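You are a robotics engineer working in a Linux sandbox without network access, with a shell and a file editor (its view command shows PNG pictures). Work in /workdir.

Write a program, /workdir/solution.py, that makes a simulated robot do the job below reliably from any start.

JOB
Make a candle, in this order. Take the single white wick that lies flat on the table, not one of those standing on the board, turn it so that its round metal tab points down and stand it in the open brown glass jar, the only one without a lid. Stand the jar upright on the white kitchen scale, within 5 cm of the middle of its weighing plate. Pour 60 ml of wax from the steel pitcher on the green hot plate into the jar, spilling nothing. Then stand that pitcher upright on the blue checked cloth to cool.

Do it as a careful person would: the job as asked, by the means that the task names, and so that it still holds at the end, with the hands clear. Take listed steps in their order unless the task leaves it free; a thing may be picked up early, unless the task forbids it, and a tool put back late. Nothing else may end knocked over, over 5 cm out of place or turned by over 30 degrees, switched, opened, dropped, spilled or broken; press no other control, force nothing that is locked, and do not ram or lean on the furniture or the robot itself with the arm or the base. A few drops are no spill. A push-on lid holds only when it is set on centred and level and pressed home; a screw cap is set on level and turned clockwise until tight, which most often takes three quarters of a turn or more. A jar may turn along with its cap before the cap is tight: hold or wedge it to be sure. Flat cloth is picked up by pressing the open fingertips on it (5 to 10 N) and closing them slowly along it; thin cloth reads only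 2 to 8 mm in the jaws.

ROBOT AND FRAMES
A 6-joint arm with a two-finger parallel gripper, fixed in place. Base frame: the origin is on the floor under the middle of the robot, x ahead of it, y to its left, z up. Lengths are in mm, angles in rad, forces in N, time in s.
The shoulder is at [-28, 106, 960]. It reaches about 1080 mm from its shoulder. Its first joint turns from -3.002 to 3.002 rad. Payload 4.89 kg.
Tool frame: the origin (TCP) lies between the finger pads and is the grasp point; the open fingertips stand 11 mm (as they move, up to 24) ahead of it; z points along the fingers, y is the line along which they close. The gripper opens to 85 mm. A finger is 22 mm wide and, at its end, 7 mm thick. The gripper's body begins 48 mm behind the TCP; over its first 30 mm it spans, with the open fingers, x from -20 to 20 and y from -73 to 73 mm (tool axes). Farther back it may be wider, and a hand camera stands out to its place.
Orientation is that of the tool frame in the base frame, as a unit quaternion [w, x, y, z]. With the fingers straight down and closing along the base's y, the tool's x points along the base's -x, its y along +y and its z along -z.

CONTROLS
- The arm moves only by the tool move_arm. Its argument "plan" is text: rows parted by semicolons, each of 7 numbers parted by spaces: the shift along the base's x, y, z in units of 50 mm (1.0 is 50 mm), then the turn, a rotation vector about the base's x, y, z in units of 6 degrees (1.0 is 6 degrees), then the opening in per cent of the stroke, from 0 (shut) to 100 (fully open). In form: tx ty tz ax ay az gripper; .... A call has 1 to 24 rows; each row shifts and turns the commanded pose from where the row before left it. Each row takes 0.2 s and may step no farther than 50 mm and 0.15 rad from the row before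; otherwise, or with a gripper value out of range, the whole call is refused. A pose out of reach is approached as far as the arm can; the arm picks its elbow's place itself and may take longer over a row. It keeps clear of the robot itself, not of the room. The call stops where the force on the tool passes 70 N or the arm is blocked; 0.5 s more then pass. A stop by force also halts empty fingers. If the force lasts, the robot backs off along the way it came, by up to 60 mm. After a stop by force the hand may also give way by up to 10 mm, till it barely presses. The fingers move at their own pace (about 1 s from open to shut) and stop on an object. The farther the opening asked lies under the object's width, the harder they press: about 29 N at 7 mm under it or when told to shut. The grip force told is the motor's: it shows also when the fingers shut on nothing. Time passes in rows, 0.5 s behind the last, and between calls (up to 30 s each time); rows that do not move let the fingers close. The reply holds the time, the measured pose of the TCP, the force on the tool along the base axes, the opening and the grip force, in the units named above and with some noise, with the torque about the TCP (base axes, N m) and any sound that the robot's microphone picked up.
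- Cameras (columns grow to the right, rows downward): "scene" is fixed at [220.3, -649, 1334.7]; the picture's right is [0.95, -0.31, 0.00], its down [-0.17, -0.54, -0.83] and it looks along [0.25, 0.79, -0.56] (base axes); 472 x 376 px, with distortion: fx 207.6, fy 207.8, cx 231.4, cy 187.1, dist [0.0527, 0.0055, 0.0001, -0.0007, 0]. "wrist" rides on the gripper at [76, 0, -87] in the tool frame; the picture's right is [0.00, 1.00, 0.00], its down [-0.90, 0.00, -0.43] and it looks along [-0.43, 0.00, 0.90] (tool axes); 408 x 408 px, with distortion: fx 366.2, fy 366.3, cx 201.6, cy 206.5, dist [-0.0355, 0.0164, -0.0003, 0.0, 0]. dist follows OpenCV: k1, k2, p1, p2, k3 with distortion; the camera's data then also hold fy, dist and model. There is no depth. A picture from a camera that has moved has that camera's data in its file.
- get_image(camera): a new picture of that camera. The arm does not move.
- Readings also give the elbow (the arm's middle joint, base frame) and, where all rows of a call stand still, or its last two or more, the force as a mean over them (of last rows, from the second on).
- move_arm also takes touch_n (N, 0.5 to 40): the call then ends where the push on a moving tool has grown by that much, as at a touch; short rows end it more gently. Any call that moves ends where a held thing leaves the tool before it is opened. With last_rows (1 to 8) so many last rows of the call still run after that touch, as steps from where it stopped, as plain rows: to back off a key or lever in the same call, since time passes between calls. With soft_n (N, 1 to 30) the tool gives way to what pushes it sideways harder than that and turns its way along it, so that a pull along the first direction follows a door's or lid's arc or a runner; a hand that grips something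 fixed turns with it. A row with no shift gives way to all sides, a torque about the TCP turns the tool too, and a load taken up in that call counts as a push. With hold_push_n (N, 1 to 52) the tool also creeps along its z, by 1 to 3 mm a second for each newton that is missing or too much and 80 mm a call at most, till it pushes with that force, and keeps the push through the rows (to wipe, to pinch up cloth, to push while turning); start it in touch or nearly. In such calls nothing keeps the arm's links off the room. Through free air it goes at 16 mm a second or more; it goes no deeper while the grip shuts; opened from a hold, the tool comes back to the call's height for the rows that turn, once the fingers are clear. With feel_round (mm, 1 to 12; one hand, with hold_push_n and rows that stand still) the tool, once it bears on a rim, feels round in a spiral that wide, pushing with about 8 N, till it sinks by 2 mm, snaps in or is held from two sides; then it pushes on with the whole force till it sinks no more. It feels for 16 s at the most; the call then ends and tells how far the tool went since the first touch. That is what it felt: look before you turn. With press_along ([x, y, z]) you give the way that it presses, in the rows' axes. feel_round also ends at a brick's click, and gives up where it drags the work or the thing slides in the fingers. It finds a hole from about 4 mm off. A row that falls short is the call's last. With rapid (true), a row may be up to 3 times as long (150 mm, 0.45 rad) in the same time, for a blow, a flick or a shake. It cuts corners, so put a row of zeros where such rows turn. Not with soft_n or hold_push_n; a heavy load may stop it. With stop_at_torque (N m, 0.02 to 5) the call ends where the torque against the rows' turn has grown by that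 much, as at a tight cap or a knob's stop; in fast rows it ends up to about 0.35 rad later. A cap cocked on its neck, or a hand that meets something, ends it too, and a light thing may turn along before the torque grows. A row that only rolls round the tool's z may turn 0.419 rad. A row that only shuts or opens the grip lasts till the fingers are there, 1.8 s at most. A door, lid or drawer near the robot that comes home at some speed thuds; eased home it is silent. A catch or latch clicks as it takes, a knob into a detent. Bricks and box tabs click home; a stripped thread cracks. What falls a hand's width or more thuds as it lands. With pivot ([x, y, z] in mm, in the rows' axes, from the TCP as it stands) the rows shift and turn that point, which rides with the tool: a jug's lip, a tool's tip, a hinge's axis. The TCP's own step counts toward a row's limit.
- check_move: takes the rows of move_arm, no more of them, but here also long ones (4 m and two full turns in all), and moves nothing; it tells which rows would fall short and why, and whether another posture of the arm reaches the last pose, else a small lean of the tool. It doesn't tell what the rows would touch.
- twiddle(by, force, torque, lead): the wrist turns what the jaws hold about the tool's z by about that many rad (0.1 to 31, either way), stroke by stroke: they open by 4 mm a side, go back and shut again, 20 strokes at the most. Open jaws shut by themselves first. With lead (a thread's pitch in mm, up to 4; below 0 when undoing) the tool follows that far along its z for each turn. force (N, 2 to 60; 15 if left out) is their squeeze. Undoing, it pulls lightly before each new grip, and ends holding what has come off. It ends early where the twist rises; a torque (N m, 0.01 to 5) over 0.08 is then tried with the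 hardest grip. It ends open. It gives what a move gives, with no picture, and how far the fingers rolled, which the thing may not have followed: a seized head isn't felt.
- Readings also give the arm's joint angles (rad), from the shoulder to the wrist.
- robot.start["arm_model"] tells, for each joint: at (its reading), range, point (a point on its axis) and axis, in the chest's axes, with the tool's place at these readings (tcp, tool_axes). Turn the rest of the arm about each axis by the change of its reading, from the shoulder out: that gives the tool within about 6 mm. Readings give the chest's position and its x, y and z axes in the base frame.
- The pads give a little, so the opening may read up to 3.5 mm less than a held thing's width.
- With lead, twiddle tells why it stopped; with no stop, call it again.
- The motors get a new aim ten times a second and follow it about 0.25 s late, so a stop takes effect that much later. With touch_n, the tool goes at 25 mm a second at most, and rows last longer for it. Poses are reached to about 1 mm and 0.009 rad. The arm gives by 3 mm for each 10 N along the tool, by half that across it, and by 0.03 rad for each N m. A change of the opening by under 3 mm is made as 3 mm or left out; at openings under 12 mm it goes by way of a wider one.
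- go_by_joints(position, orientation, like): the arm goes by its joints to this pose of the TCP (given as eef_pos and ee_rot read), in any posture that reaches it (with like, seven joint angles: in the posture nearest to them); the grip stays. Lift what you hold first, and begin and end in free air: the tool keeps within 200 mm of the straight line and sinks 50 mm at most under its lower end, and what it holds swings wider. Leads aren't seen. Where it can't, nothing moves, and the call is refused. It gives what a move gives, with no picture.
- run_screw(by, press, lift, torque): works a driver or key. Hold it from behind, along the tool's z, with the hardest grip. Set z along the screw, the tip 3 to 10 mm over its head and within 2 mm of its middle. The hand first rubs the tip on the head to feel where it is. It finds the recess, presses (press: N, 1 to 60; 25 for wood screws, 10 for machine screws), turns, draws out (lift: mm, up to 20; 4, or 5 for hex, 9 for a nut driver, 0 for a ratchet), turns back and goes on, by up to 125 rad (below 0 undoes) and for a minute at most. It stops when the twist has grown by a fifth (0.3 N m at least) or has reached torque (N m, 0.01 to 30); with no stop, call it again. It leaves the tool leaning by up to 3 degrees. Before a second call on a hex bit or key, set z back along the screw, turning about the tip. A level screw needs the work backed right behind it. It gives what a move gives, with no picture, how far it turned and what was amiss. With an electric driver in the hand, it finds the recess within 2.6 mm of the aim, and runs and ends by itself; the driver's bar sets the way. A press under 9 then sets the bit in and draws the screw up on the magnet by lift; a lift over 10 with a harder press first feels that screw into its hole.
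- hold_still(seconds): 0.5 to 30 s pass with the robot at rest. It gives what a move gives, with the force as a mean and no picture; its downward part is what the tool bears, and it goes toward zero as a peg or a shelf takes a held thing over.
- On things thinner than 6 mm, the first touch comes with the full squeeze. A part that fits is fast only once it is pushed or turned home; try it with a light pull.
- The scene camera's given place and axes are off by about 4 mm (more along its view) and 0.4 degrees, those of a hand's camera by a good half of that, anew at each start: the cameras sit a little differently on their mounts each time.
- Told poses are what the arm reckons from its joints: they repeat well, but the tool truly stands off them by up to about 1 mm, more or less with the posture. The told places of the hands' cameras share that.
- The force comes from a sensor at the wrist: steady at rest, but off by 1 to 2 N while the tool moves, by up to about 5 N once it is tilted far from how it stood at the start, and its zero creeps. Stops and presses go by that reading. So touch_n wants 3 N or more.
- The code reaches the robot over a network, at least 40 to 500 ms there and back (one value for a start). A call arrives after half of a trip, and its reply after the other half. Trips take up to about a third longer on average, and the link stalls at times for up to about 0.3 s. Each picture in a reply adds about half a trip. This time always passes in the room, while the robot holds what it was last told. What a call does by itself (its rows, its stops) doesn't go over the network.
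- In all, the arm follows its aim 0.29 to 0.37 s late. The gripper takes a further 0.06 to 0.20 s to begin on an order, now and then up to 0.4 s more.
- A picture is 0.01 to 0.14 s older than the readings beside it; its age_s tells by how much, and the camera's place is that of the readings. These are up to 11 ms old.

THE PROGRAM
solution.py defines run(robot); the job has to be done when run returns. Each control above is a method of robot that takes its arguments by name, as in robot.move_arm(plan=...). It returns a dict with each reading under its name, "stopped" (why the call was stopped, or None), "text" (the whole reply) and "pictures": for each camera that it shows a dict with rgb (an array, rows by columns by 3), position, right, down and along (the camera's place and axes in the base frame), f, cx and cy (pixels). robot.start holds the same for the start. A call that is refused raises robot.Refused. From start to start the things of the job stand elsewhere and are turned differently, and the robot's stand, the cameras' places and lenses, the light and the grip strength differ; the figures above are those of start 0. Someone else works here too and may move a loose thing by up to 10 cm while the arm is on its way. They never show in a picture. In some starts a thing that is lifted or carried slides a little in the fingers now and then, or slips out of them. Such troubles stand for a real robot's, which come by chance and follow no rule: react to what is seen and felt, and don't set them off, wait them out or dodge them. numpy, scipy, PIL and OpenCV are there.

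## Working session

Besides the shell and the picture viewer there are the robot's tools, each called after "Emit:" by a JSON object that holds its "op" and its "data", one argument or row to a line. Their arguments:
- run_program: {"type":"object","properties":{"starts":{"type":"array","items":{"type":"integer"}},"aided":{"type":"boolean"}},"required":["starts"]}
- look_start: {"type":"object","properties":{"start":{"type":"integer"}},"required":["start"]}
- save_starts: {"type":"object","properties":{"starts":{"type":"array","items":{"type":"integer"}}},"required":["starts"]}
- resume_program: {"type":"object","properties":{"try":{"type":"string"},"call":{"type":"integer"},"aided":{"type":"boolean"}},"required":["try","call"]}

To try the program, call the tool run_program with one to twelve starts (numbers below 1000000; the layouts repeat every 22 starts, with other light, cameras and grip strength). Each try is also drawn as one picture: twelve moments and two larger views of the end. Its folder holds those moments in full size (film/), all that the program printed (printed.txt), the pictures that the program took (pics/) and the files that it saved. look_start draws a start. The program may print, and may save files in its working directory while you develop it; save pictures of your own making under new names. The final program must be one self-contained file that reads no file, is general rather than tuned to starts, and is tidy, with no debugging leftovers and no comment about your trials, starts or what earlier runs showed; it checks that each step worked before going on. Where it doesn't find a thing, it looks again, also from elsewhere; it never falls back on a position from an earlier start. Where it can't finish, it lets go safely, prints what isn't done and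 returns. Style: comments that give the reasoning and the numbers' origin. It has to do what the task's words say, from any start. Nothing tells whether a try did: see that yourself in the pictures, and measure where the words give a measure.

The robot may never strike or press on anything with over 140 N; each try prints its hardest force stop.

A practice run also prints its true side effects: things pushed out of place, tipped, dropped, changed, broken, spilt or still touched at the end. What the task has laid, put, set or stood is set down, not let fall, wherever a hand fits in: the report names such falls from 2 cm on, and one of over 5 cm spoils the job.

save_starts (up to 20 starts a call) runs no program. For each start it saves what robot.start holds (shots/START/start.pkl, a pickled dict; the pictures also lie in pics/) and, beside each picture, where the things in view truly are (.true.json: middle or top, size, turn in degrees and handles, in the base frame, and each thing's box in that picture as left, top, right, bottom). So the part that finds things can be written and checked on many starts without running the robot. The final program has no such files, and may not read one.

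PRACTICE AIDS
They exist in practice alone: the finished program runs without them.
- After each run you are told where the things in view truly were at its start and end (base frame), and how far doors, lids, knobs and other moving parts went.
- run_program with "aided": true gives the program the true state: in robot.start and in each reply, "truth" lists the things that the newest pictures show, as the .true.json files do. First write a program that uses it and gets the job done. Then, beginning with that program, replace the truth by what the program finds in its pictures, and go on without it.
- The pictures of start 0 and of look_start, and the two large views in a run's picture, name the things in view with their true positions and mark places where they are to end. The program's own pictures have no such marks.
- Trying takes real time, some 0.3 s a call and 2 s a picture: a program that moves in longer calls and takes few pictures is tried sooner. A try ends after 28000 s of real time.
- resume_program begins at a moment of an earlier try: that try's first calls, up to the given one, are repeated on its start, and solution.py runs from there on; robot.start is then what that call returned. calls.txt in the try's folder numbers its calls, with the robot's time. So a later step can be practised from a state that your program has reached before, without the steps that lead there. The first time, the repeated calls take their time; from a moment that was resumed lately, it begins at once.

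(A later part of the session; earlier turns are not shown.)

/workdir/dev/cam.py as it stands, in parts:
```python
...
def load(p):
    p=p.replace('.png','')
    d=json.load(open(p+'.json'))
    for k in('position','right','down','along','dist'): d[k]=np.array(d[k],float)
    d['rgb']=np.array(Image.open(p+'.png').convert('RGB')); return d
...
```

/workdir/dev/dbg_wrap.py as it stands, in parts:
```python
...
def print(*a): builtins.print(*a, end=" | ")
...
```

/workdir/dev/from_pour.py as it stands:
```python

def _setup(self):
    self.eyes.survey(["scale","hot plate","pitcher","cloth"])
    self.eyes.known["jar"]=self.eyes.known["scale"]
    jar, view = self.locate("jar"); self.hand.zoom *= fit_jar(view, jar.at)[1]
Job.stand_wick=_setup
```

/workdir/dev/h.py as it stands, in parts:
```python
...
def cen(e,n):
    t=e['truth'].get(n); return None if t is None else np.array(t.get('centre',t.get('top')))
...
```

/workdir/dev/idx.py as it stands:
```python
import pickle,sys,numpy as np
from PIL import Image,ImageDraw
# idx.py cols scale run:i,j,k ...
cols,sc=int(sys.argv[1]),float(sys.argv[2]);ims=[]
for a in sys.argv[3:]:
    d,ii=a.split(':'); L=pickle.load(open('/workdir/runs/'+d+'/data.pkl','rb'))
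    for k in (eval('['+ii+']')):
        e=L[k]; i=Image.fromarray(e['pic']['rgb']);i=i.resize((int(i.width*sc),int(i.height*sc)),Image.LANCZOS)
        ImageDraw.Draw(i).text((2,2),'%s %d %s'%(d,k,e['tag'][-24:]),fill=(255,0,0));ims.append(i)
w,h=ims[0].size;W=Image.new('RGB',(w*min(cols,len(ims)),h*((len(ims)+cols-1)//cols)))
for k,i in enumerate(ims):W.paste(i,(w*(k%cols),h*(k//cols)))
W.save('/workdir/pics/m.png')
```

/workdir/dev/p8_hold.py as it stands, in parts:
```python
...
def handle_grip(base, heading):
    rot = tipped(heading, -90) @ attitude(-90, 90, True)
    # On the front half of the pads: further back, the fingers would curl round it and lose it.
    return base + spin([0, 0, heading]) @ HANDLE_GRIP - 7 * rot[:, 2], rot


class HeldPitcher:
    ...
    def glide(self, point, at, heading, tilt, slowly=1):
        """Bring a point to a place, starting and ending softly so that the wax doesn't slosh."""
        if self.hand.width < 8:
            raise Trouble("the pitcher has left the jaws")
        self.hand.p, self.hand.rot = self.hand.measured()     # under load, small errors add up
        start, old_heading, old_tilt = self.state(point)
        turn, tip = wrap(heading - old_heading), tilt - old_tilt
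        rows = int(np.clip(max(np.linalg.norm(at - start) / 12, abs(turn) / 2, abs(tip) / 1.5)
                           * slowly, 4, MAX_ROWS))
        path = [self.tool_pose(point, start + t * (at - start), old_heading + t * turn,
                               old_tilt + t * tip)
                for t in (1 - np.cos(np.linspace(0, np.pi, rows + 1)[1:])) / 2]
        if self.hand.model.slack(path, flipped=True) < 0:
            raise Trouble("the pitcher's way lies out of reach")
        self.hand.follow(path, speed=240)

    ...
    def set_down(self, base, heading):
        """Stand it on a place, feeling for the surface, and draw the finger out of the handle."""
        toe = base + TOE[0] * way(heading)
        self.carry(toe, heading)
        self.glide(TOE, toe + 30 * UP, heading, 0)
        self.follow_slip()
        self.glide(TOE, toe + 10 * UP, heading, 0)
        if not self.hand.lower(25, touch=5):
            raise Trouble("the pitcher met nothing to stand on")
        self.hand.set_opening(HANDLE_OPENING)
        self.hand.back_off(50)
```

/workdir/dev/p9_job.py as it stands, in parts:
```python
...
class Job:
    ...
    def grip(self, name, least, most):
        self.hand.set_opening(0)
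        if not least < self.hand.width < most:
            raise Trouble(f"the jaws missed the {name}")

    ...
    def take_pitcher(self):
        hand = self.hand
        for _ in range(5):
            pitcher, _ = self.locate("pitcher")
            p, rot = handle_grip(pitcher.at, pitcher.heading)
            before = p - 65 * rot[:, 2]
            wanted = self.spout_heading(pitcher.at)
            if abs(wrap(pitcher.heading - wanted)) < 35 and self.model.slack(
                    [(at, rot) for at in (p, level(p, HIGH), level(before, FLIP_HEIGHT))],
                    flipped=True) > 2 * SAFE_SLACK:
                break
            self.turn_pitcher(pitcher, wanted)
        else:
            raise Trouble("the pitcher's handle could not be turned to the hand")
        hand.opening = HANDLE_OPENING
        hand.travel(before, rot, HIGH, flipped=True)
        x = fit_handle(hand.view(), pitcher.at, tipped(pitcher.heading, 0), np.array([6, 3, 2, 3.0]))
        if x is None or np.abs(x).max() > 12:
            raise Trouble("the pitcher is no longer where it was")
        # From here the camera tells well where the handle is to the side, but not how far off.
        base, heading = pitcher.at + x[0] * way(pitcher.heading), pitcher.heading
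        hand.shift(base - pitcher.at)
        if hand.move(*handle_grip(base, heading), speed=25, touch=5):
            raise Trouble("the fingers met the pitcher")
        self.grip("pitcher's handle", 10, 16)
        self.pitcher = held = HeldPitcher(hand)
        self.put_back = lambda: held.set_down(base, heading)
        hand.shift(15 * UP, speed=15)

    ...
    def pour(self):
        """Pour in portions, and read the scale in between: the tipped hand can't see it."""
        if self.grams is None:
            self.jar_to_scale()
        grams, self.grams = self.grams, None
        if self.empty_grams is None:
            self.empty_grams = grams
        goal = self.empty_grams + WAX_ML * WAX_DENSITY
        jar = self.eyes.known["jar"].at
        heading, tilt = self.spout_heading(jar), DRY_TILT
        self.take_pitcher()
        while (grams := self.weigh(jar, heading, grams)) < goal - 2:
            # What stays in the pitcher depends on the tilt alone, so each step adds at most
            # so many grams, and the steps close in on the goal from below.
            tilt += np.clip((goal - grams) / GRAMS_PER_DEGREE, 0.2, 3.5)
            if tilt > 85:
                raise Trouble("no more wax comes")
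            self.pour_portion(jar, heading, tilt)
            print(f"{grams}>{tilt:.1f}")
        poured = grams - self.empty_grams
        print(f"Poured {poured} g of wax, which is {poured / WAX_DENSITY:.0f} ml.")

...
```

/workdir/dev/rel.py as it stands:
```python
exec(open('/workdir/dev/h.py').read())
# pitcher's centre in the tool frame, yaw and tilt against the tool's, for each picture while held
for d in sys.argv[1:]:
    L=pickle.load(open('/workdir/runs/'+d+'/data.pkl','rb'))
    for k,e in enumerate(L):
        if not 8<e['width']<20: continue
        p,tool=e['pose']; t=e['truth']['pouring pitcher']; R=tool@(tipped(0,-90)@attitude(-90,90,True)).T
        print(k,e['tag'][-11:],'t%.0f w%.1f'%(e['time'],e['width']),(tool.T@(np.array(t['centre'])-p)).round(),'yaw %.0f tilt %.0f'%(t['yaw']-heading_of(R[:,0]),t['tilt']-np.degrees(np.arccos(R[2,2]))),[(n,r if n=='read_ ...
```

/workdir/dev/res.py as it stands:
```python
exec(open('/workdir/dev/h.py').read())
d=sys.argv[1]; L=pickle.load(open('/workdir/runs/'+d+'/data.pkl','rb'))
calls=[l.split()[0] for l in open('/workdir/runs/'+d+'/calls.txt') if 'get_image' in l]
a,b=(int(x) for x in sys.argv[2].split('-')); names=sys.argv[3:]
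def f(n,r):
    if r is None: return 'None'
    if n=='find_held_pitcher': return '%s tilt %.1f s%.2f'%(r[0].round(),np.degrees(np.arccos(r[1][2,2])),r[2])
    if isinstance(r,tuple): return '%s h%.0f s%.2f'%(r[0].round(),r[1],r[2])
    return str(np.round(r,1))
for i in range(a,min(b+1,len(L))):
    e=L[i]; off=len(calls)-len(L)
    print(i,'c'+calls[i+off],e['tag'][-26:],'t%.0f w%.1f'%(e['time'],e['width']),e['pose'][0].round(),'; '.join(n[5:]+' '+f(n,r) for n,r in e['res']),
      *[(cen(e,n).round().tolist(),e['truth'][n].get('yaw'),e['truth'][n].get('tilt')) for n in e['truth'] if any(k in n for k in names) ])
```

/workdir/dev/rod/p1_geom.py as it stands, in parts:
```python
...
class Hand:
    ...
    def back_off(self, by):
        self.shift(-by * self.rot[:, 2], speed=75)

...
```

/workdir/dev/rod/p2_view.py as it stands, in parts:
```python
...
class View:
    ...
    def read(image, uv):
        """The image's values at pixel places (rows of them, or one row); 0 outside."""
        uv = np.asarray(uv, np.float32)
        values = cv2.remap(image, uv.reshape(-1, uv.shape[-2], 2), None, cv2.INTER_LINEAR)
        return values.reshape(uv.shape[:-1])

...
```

View /workdir/pics/m.png

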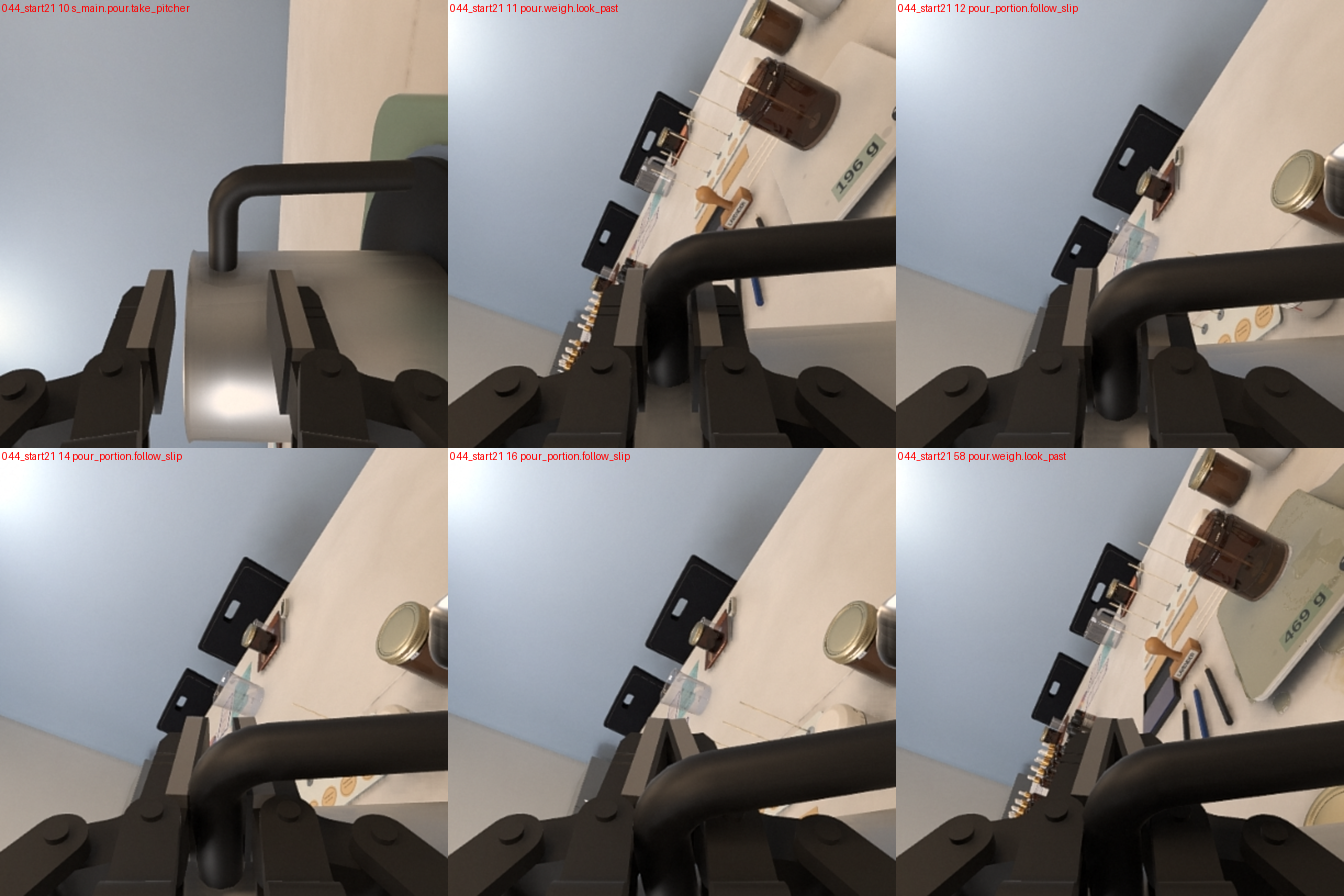

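```bash
cd /workdir; python - <<'E'
import re
s=open('dev/p8_hold.py').read()
s=s.replace("HANDLE_GRIP - 7 * rot[:, 2], rot","HANDLE_GRIP + 16 * rot[:, 2], rot")
s=s.replace("self.hand.back_off(50)","self.hand.back_off(75)")
open('dev/p8_hold.py','w').write(s)
s=open('dev/p9_job.py').read()
s=s.replace("before = p - 65 * rot[:, 2]","before = p - 88 * rot[:, 2]")
s=s.replace("""self.grip("pitcher's handle", 10, 16)""","""self.grip("pitcher's handle", 7, 16)""")
s=s.replace("""            print(f"{grams}>{tilt:.1f}")""","""            print(f"{grams}>{tilt:.1f} w{self.hand.width:.1f}")""")
s=s.replace("if tilt > 85:","if tilt > 72:")
open('dev/p9_job.py','w').write(s)
s=open('dev/p8_hold.py').read()
s=s.replace("if self.hand.width < 8:","if self.hand.width < 5:")
open('dev/p8_hold.py','w').write(s)
E
sh dev/build.sh from_pour.py dbg_wrap.py
```

```text
1450 ../solution.py
```

Emit:
{"op": "resume_program", "data": {
  "try": "042_start21",
  "call": 100,
  "aided": true
}}

```text
start 21: the program ran to its end; ended at 666 s after 159 calls; force stops 0; side effects: pitcher tipped; spilled 131 ml or g; something was spilt; picture: runs/045_start21/film.png
truly, at the start (base frame, mm): waxed wick middle [445.0, 56.0, 745.0], turned -90.0 degrees; candle jar middle [407.0, 275.0, 783.0], turned -56.0 degrees; kitchen scale pan top [728.0, 440.0, 758.0], turned -90.0 degrees; pouring pitcher middle [988.0, 27.0, 871.0], turned 175.0 degrees; cleaning cloth middle [650.0, -287.0, 741.0], its own corners [[515.0, -165.0, 741.0], [529.0, -421.0, 741.0], [784.0, -410.0, 741.0], [773.0, -151.0, 742.0]], 100% lying open; teaspoon middle [610.0, -70.0, 747.0], turned -80.0 degrees; petal bowl middle [720.0, -60.0, 768.0], turned -90.0 degrees; spray bottle middle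 [930.0, -370.0, 875.0], turned 110.0 degrees
truly, at the end (base frame, mm): candle jar middle [748.0, 440.0, 801.0], turned -135.0 degrees; kitchen scale pan top [728.0, 440.0, 758.0], turned -90.0 degrees; pouring pitcher middle [756.0, 16.0, 794.0], turned 100.0 degrees; cleaning cloth middle [650.0, -287.0, 741.0], its own corners [[515.0, -165.0, 741.0], [529.0, -421.0, 741.0], [784.0, -410.0, 741.0], [773.0, -151.0, 742.0]], 100% lying open; hot plate middle [970.0, 60.0, 777.0], turned -90.0 degrees; heat dial middle [844.0, 60.0, 771.0], turned to -0.0 degrees (shut 0.0, open 150.0); pouring pitcher middle [989.0, 288.0, 797.0], turned 30.0 degrees
truly, parts that move: heat dial turns from 0 (shut) to 150 (open) degrees: 0 at the start, 0 to 0 on the way, -0 at the end; kitchen scale tare button slides from 0 (shut) to 2 (open) mm: -0 at the start, -0 to -0 on the way, -0 at the end; spray bottle trigger turns from 0 (shut) to 20 (open) degrees: -0 at the start, -0 to -0 on the way, -0 at the end; dial turns from 0 (shut) to 355 (open) degrees: 0 at the start, 0 to 0 on the way, 0 at the end
196>52.5 w10.8 | 196>56.0 w10.8 | 220>58.4 w10.3 | 246>58.6 w10.3 | Poured 52 g of wax, which is 59 ml. | Trouble (stand the pitcher on the cloth): the cloth is no longer where it was | Trouble (stand the pitcher on the cloth): not found: pitcher | Trouble (stand the pitcher on the cloth): not found: pitcher | Not done: stand the pitcher on the cloth | pics 50 zoom 1.028 lean [3] |
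```

```bash
cd /workdir; python dev/rel.py 045_start21 | head -40; python dev/idx.py 3 1 045_start21:10,11,12,19,20,21; sed -n 100,130p runs/045_start21/calls.txt | cut -c1-100 | tail -3
```

```text
11 h.look_past t278 w10.8 [-36.  46. -17.] yaw -3 tilt 6 [('read_scale', 196), ('find_jar', [747.3, 442.0, 758.0])]
12 follow_slip t287 w10.8 [-36.  46. -17.] yaw -3 tilt 6 []
13 h.look_past t316 w10.8 [-36.  46. -18.] yaw -2 tilt 6 [('read_scale', 196), ('find_jar', [747.4, 441.9, 758.0])]
14 follow_slip t324 w10.8 [-36.  46. -17.] yaw -3 tilt 7 []
15 h.look_past t355 w10.3 [-36.  46. -18.] yaw -2 tilt 6 [('read_scale', 220), ('find_jar', [752.2, 442.9, 758.0])]
16 follow_slip t364 w10.3 [-37.  46. -17.] yaw -2 tilt 6 []
17 h.look_past t395 w10.3 [-36.  46. -17.] yaw -3 tilt 6 [('read_scale', 246), ('find_jar', [748.9, 442.3, 758.0])]
18 follow_slip t404 w10.3 [-37.  46. -18.] yaw -2 tilt 5 []
19 h.look_past t436 w10.3 [-37.  46. -18.] yaw -2 tilt 6 [('read_scale', 248), ('find_jar', [748.3, 442.1, 758.0])]
20 h.look_past t447 w10.3 [-36.  46. -18.] yaw -2 tilt 6 [('find_cloth', None)]
21 follow_slip t458 w10.3 [-36.  46. -18.] yaw -2 tilt 6 []
128 257.1 s get_image
129 258.1 s move_arm
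130 262.4 s move_arm
```

View /workdir/pics/m.png

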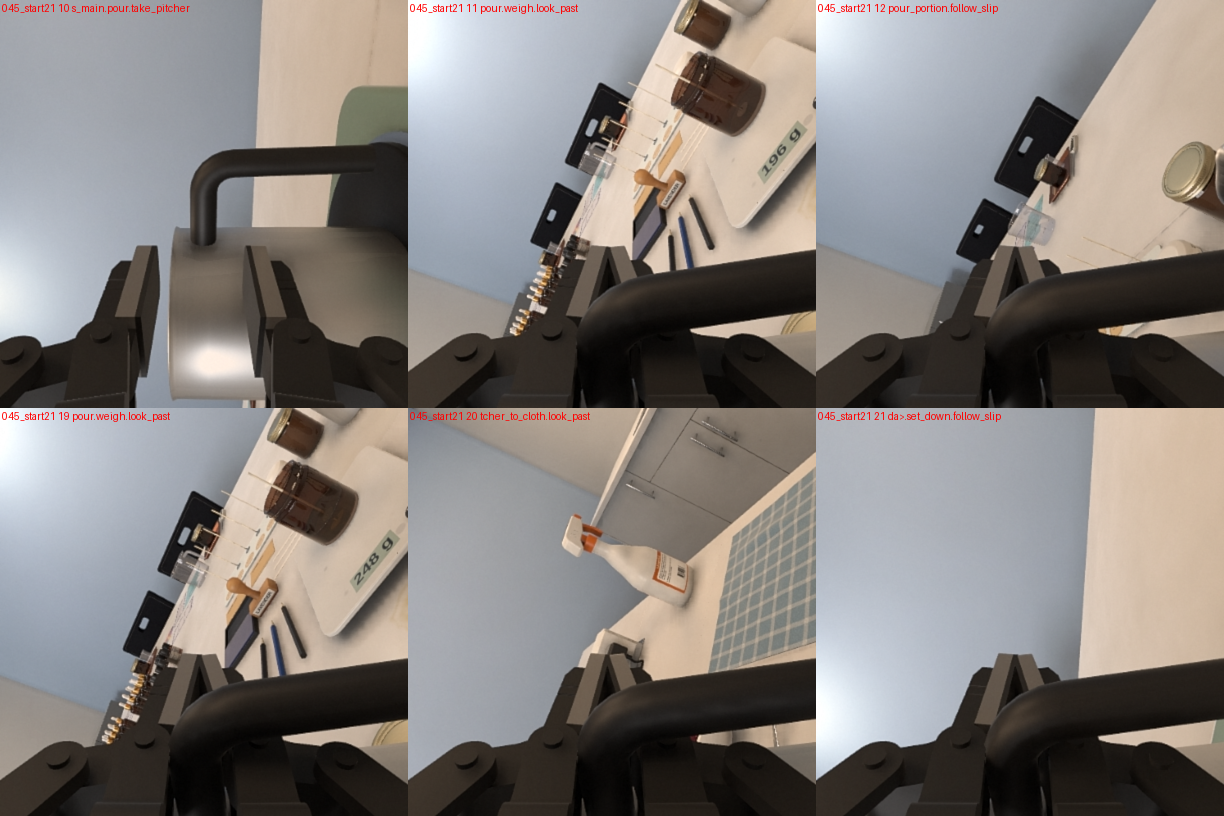

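View /workdir/runs/045_start21/film.png

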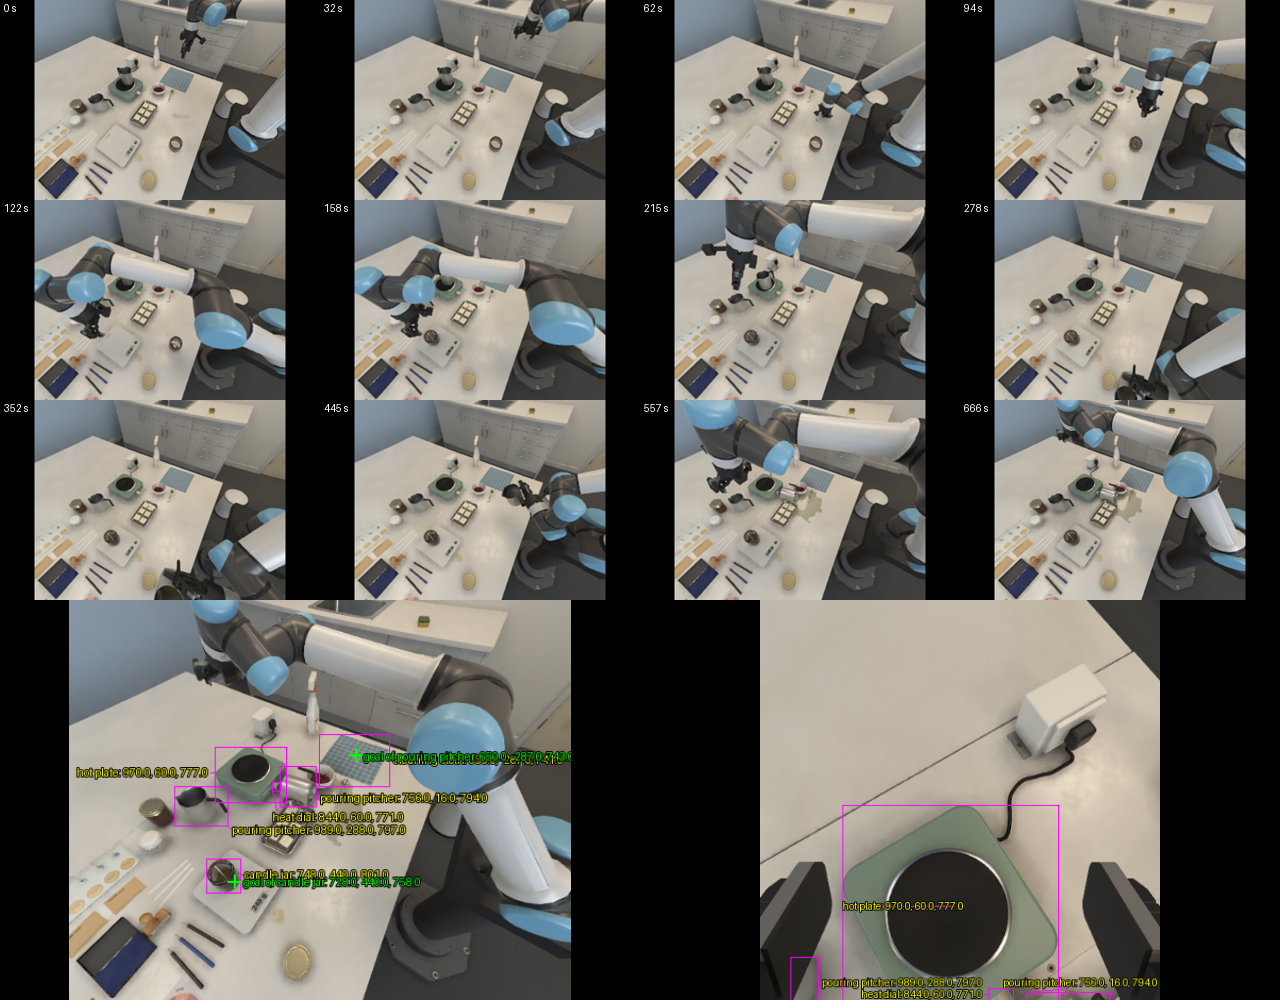

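```bash
cd /workdir; ls runs/045_start21 runs/045_start21/film; awk '$2>440 && $2<520' runs/045_start21/calls.txt | cut -c1-200; python dev/res.py 045_start21 20-24 pitcher; ls -la --time-style=full-iso runs/045_start21/pics | sed -n '4p;$p'; uptime
```

```text
runs/045_start21:
calls.txt
data.pkl
film
film.png
pics
printed.txt
solution.py

runs/045_start21/film:
00_0s.png
01_32s.png
02_62s.png
03_94s.png
04_122s.png
05_158s.png
06_215s.png
07_278s.png
08_352s.png
09_445s.png
10_557s.png
11_666s.png
186 445.1 s move_arm
187 447.0 s move_arm
188 447.1 s get_image
189 449.1 s move_arm
190 454.6 s move_arm
191 458.5 s move_arm
192 458.6 s get_image
193 460.2 s move_arm
194 461.7 s move_arm
195 463.2 s move_arm
196 464.9 s move_arm
197 466.4 s move_arm
198 467.5 s move_arm
199 469.0 s move_arm
200 470.3 s move_arm
201 476.0 s go_by_joints
202 476.9 s move_arm
203 477.0 s get_image
204 480.4 s move_arm
205 480.4 s get_image
206 482.4 s move_arm
207 482.5 s get_image
208 486.4 s move_arm
209 486.5 s get_image
210 494.9 s move_arm
211 495.0 s get_image
212 502.3 s move_arm
213 502.3 s get_image
214 510.1 s move_arm
215 510.2 s get_image
216 515.1 s move_arm
217 515.2 s get_image
20 c188 pitcher_to_cloth.look_past t447 w10.3 [420.  -5. 964.] cloth None ([418.0, 17.0, 907.0], 42.0, 31)
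21 c192 mbda>.set_down.follow_slip t458 w10.3 [950.  10. 945.]  ([937.0, 48.0, 899.0], 81.0, 6)
22 c203 locate.locate.look t477 w85.1 [ 592. -205. 1137.] cloth [ 654. -285.  740.] h0 s0.87 ([756.0, 16.0, 794.0], 100.0, 90)
23 c205 locate.locate.look t480 w85.1 [ 881.  102. 1060.] pitcher None ([756.0, 16.0, 794.0], 100.0, 90)
24 c207 locate.locate.look t482 w85.1 [ 846.  118. 1204.] pitcher None ([756.0, 16.0, 794.0], 100.0, 90)
-rw-r--r-- 1 agent agent    274 1970-01-01 00:00:00.000000000 +0000 125_wrist.json
-rw-r--r-- 1 agent agent 182144 1970-01-01 00:00:00.000000000 +0000 303_wrist.png
 13:48:21 up 14:08,  0 users,  load average: 0.04, 0.15, 0.08
```

```bash
cd /workdir; python - <<'E'
import json,glob
d=json.load(open(glob.glob('shots/0/**/*scene*.true.json',recursive=True)[0]))
for t in (d if isinstance(d,list) else d['things']): print({k:v for k,v in t.items() if k!='box'})
E
cat > dev/t29.py <<'E'
exec(open('/workdir/dev/h.py').read())
for d in sorted(glob.glob('/workdir/runs/0[34]*')):
    try: L=pickle.load(open(d+'/data.pkl','rb'))
    except Exception: continue
    out=[]
    for k,e in enumerate(L):
        for n,r in e['res']:
            if n=='find_jar' and 'locate' in e['tag'] and (c:=cen(e,'candle jar')) is not None and c[2]>790:
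                out.append('%d:%s'%(k,'None' if r is None else '%.2f'%r[2])+('L' if e['truth']['candle jar'].get('tilt',0)>20 else ''))
    print(d[14:],*out[:9])
E
python dev/t29.py | tail -50
```

```text
{'name': 'waxed wick', 'centre': [545.0, 6.0, 745.0], 'size': [19.0, 19.0, 120.0], 'yaw': -90.0, 'tilt': 94, 'foot_top_z': [730.0, 760.0]}
{'name': 'candle jar', 'centre': [622.0, 293.0, 783.0], 'size': [72.0, 72.0, 86.0], 'yaw': -77.0, 'tilt': 0, 'foot_top_z': [740.0, 825.0]}
{'name': 'kitchen scale pan', 'top': [828.0, 390.0, 758.0], 'size': [146.0, 140.0], 'yaw': -90.0}
{'name': 'pouring pitcher', 'centre': [1051.0, -19.0, 871.0], 'size': [140.0, 92.0, 115.0], 'yaw': -17.0, 'tilt': 0, 'foot_top_z': [814.0, 929.0]}
{'name': 'cleaning cloth', 'centre': [750.0, -337.0, 741.0], 'corners': [[884.0, -460.0, 741.0], [873.0, -201.0, 742.0], [615.0, -215.0, 741.0], [629.0, -471.0, 741.0]], 'top_z': 745.0, 'own_corners': [[615.0, -215.0, 741.0], [629.0, -471.0, 741.0], [884.0, -460.0, 741.0], [873.0, -201.0, 742.0]], 'lies_open': 1.0}
035_start14
035_start16 18:0.87
035_start17 18:0.91
035_start18 18:0.88
035_start19 18:0.93 29:0.95 31:0.95 42:0.95 44:0.95
035_start20 18:0.90
035_start21 20:0.94 29:0.93 31:0.93 47:0.92 49:0.92
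035_start8 19:0.92Traceback (most recent call last):
  File "/workdir/dev/t29.py", line 7, in <module>
    for n,r in e['res']:
               ~^^^^^^^
KeyError: 'res'
```

```bash
cd /workdir; sed -i "s/e\['res'\]/e.get('res',[])/" dev/t29.py; python dev/t29.py | tail -28; python dev/res.py 042_start4 14-24 jar scale
```

```text
035_start16 18:0.87
035_start17 18:0.91
035_start18 18:0.88
035_start19 18:0.93 29:0.95 31:0.95 42:0.95 44:0.95
035_start20 18:0.90
035_start21 20:0.94 29:0.93 31:0.93 47:0.92 49:0.92
035_start8 19:0.92
036_start21
037_start21
038_start21
039_start22 16:NoneL 17:0.64L 18:NoneL 19:0.62L 20:NoneL 21:0.64L 22:NoneL 24:NoneL 25:0.64L
039_start23 22:0.88
039_start24 18:0.88
039_start25 18:0.95
039_start26 16:0.88
039_start27 18:0.96
039_start28 16:0.92
039_start29 18:0.91
039_start30 16:0.93
039_start31 32:0.93
039_start32 20:0.94
039_start33 18:0.93
041_start21
042_start21 20:0.94 58:None 59:0.70 60:None 61:0.70 62:None 63:0.68 64:None 66:None
042_start4 16:0.50L 26:NoneL 27:0.65L 28:NoneL 29:0.62L 30:NoneL 31:0.63L 32:NoneL 34:NoneL
043_start21 4:0.86 6:0.93 8:0.93 27:None 28:None 29:None 30:None 31:None 32:None
044_start21 4:0.90 6:0.94 8:0.94 72:None 73:None 74:None 75:None 76:None 77:None
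045_start21 4:0.85 6:0.93 8:0.93
14 c54 main.jar_to_scale.move_jar t100 w84.9 [518. 384. 866.] jar [582. 402. 740.] h0 s0.78 ([583.0, 405.0, 783.0], 79.0, 0) ([828.0, 490.0, 758.0], -90.0, None) ([724.0, 435.0, 759.0], None, None) ([550.0, 550.0, 747.0], -90.0, 0) ([810.0, 490.0, 749.0], -90.0, 0)
15 c64 locate.locate.look t125 w85.2 [782. 437. 988.] scale 193; scale None; scale None; scale None; scale [842. 495. 758.] h4 s0.82; scale 193 ([849.0, 499.0, 792.0], 123.0, 92) ([839.0, 494.0, 758.0], -86.0, None) ([739.0, 432.0, 759.0], None, None) ([550.0, 550.0, 747.0], -90.0, 0) ([821.0, 493.0, 749.0], -86.0, 0)
16 c66 locate.locate.look t127 w85.2 [799. 435. 975.] jar [854. 500. 758.] h0 s0.50; lean 7.2 ([849.0, 499.0, 792.0], 123.0, 92) ([839.0, 494.0, 758.0], -86.0, None) ([739.0, 432.0, 759.0], None, None) ([550.0, 550.0, 747.0], -90.0, 0) ([821.0, 493.0, 749.0], -86.0, 0)
17 c69 locate.locate.look t132 w85.2 [1001.   84. 1060.] pitcher [1064.  110.  814.] h82 s0.79 ([849.0, 499.0, 792.0], 123.0, 92) ([839.0, 494.0, 758.0], -86.0, None) ([739.0, 432.0, 759.0], None, None) ([550.0, 550.0, 747.0], -90.0, 0) ([821.0, 493.0, 749.0], -86.0, 0)
18 c73 _as_main.pour.take_pitcher t142 w30.3 [991.  32. 890.]  ([849.0, 499.0, 792.0], 123.0, 92) ([839.0, 494.0, 758.0], -86.0, None) ([739.0, 432.0, 759.0], None, None) ([550.0, 550.0, 747.0], -90.0, 0) ([821.0, 493.0, 749.0], -86.0, 0)
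19 c76 ake_pitcher.__init__.watch t148 w12.3 [1056.   23.  890.]  ([849.0, 499.0, 792.0], 123.0, 92) ([839.0, 494.0, 758.0], -86.0, None) ([739.0, 432.0, 759.0], None, None) ([550.0, 550.0, 747.0], -90.0, 0) ([821.0, 493.0, 749.0], -86.0, 0)
20 c78 pour.take_pitcher.watch t150 w12.3 [1056.   22.  905.]  ([849.0, 499.0, 792.0], 123.0, 92) ([839.0, 494.0, 758.0], -86.0, None) ([739.0, 432.0, 759.0], None, None) ([550.0, 550.0, 747.0], -90.0, 0) ([821.0, 493.0, 749.0], -86.0, 0)
21 c83 weigh.look_past.watch t162 w12.3 [548. 563. 874.] scale 193; jar None ([849.0, 499.0, 792.0], 123.0, 92) ([839.0, 494.0, 758.0], -86.0, None) ([739.0, 432.0, 759.0], None, None) ([550.0, 550.0, 747.0], -90.0, 0) ([821.0, 493.0, 749.0], -86.0, 0)
22 c87 weigh.look_past.watch t169 w12.3 [568. 559. 859.] scale 193; jar None ([849.0, 499.0, 792.0], 123.0, 92) ([839.0, 494.0, 758.0], -86.0, None) ([739.0, 432.0, 759.0], None, None) ([550.0, 550.0, 747.0], -90.0, 0) ([821.0, 493.0, 749.0], -86.0, 0)
23 c91 weigh.look_past.watch t177 w12.3 [515. 569. 896.] scale 193; jar None ([849.0, 499.0, 792.0], 123.0, 92) ([839.0, 494.0, 758.0], -86.0, None) ([739.0, 432.0, 759.0], None, None) ([550.0, 550.0, 747.0], -90.0, 0) ([821.0, 493.0, 749.0], -86.0, 0)
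24 c96 <lambda>.set_down.watch t192 w10.5 [1056.   22.  920.]  ([849.0, 499.0, 792.0], 123.0, 92) ([839.0, 494.0, 758.0], -86.0, None) ([739.0, 432.0, 759.0], None, None) ([550.0, 550.0, 747.0], -90.0, 0) ([821.0, 493.0, 749.0], -86.0, 0)
```

```bash
cd /workdir; python dev/idx.py 3 1 042_start21:58,59 043_start21:27,28 045_start21:8 042_start4:14; python - <<'E'
import pickle
L=pickle.load(open('/workdir/runs/042_start4/data.pkl','rb'))
for n,t in L[15]['truth'].items():
    print(n,{k:v for k,v in t.items() if k in('centre','top','size','yaw')})
E
```

```text
waxed wick {'centre': [870.0, 507.0, 765.0], 'size': [19.0, 19.0, 120.0], 'yaw': 115.0}
candle jar {'centre': [849.0, 499.0, 792.0], 'size': [72.0, 72.0, 86.0], 'yaw': 123.0}
kitchen scale pan {'top': [839.0, 494.0, 758.0], 'size': [146.0, 140.0], 'yaw': -86.0}
pouring pitcher {'centre': [1059.0, 86.0, 871.0], 'size': [140.0, 92.0, 115.0], 'yaw': 82.0}
cleaning cloth {'centre': [750.0, -237.0, 741.0]}
teaspoon {'centre': [710.0, -20.0, 747.0], 'size': [140.0, 29.0, 14.0], 'yaw': -80.0}
petal bowl {'centre': [820.0, -10.0, 768.0], 'size': [116.0, 113.0, 56.0], 'yaw': -90.0}
soy wax block {'centre': [825.0, 230.0, 751.0], 'size': [40.0, 40.0, 17.0], 'yaw': -88.0}
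wax tray {'centre': [800.0, 230.0, 749.0], 'size': [213.0, 128.0, 19.0], 'yaw': -87.0}
kitchen scale tare button {'centre': [739.0, 432.0, 759.0]}
jar lid {'centre': [550.0, 550.0, 747.0], 'size': [74.0, 74.0, 14.0], 'yaw': -90.0}
kitchen scale {'centre': [821.0, 493.0, 749.0], 'size': [170.0, 220.0, 18.0], 'yaw': -86.0}
pen {'centre': [803.0, 666.0, 744.0], 'size': [142.0, 8.0, 9.0], 'yaw': 1.0}
spray bottle {'centre': [1030.0, -320.0, 875.0], 'size': [111.0, 58.0, 270.0], 'yaw': 110.0}
heat dial {'centre': [944.0, 110.0, 771.0]}
hot plate {'centre': [1070.0, 110.0, 777.0], 'size': [210.0, 230.0, 74.0], 'yaw': -90.0}
hot plate plug {'centre': [1188.0, -180.0, 802.0], 'size': [36.0, 40.0, 43.0], 'yaw': -90.0}
blotter strip {'centre': [980.0, 580.0, 740.0], 'size': [130.0, 7.0, 1.0], 'yaw': -86.0}
```

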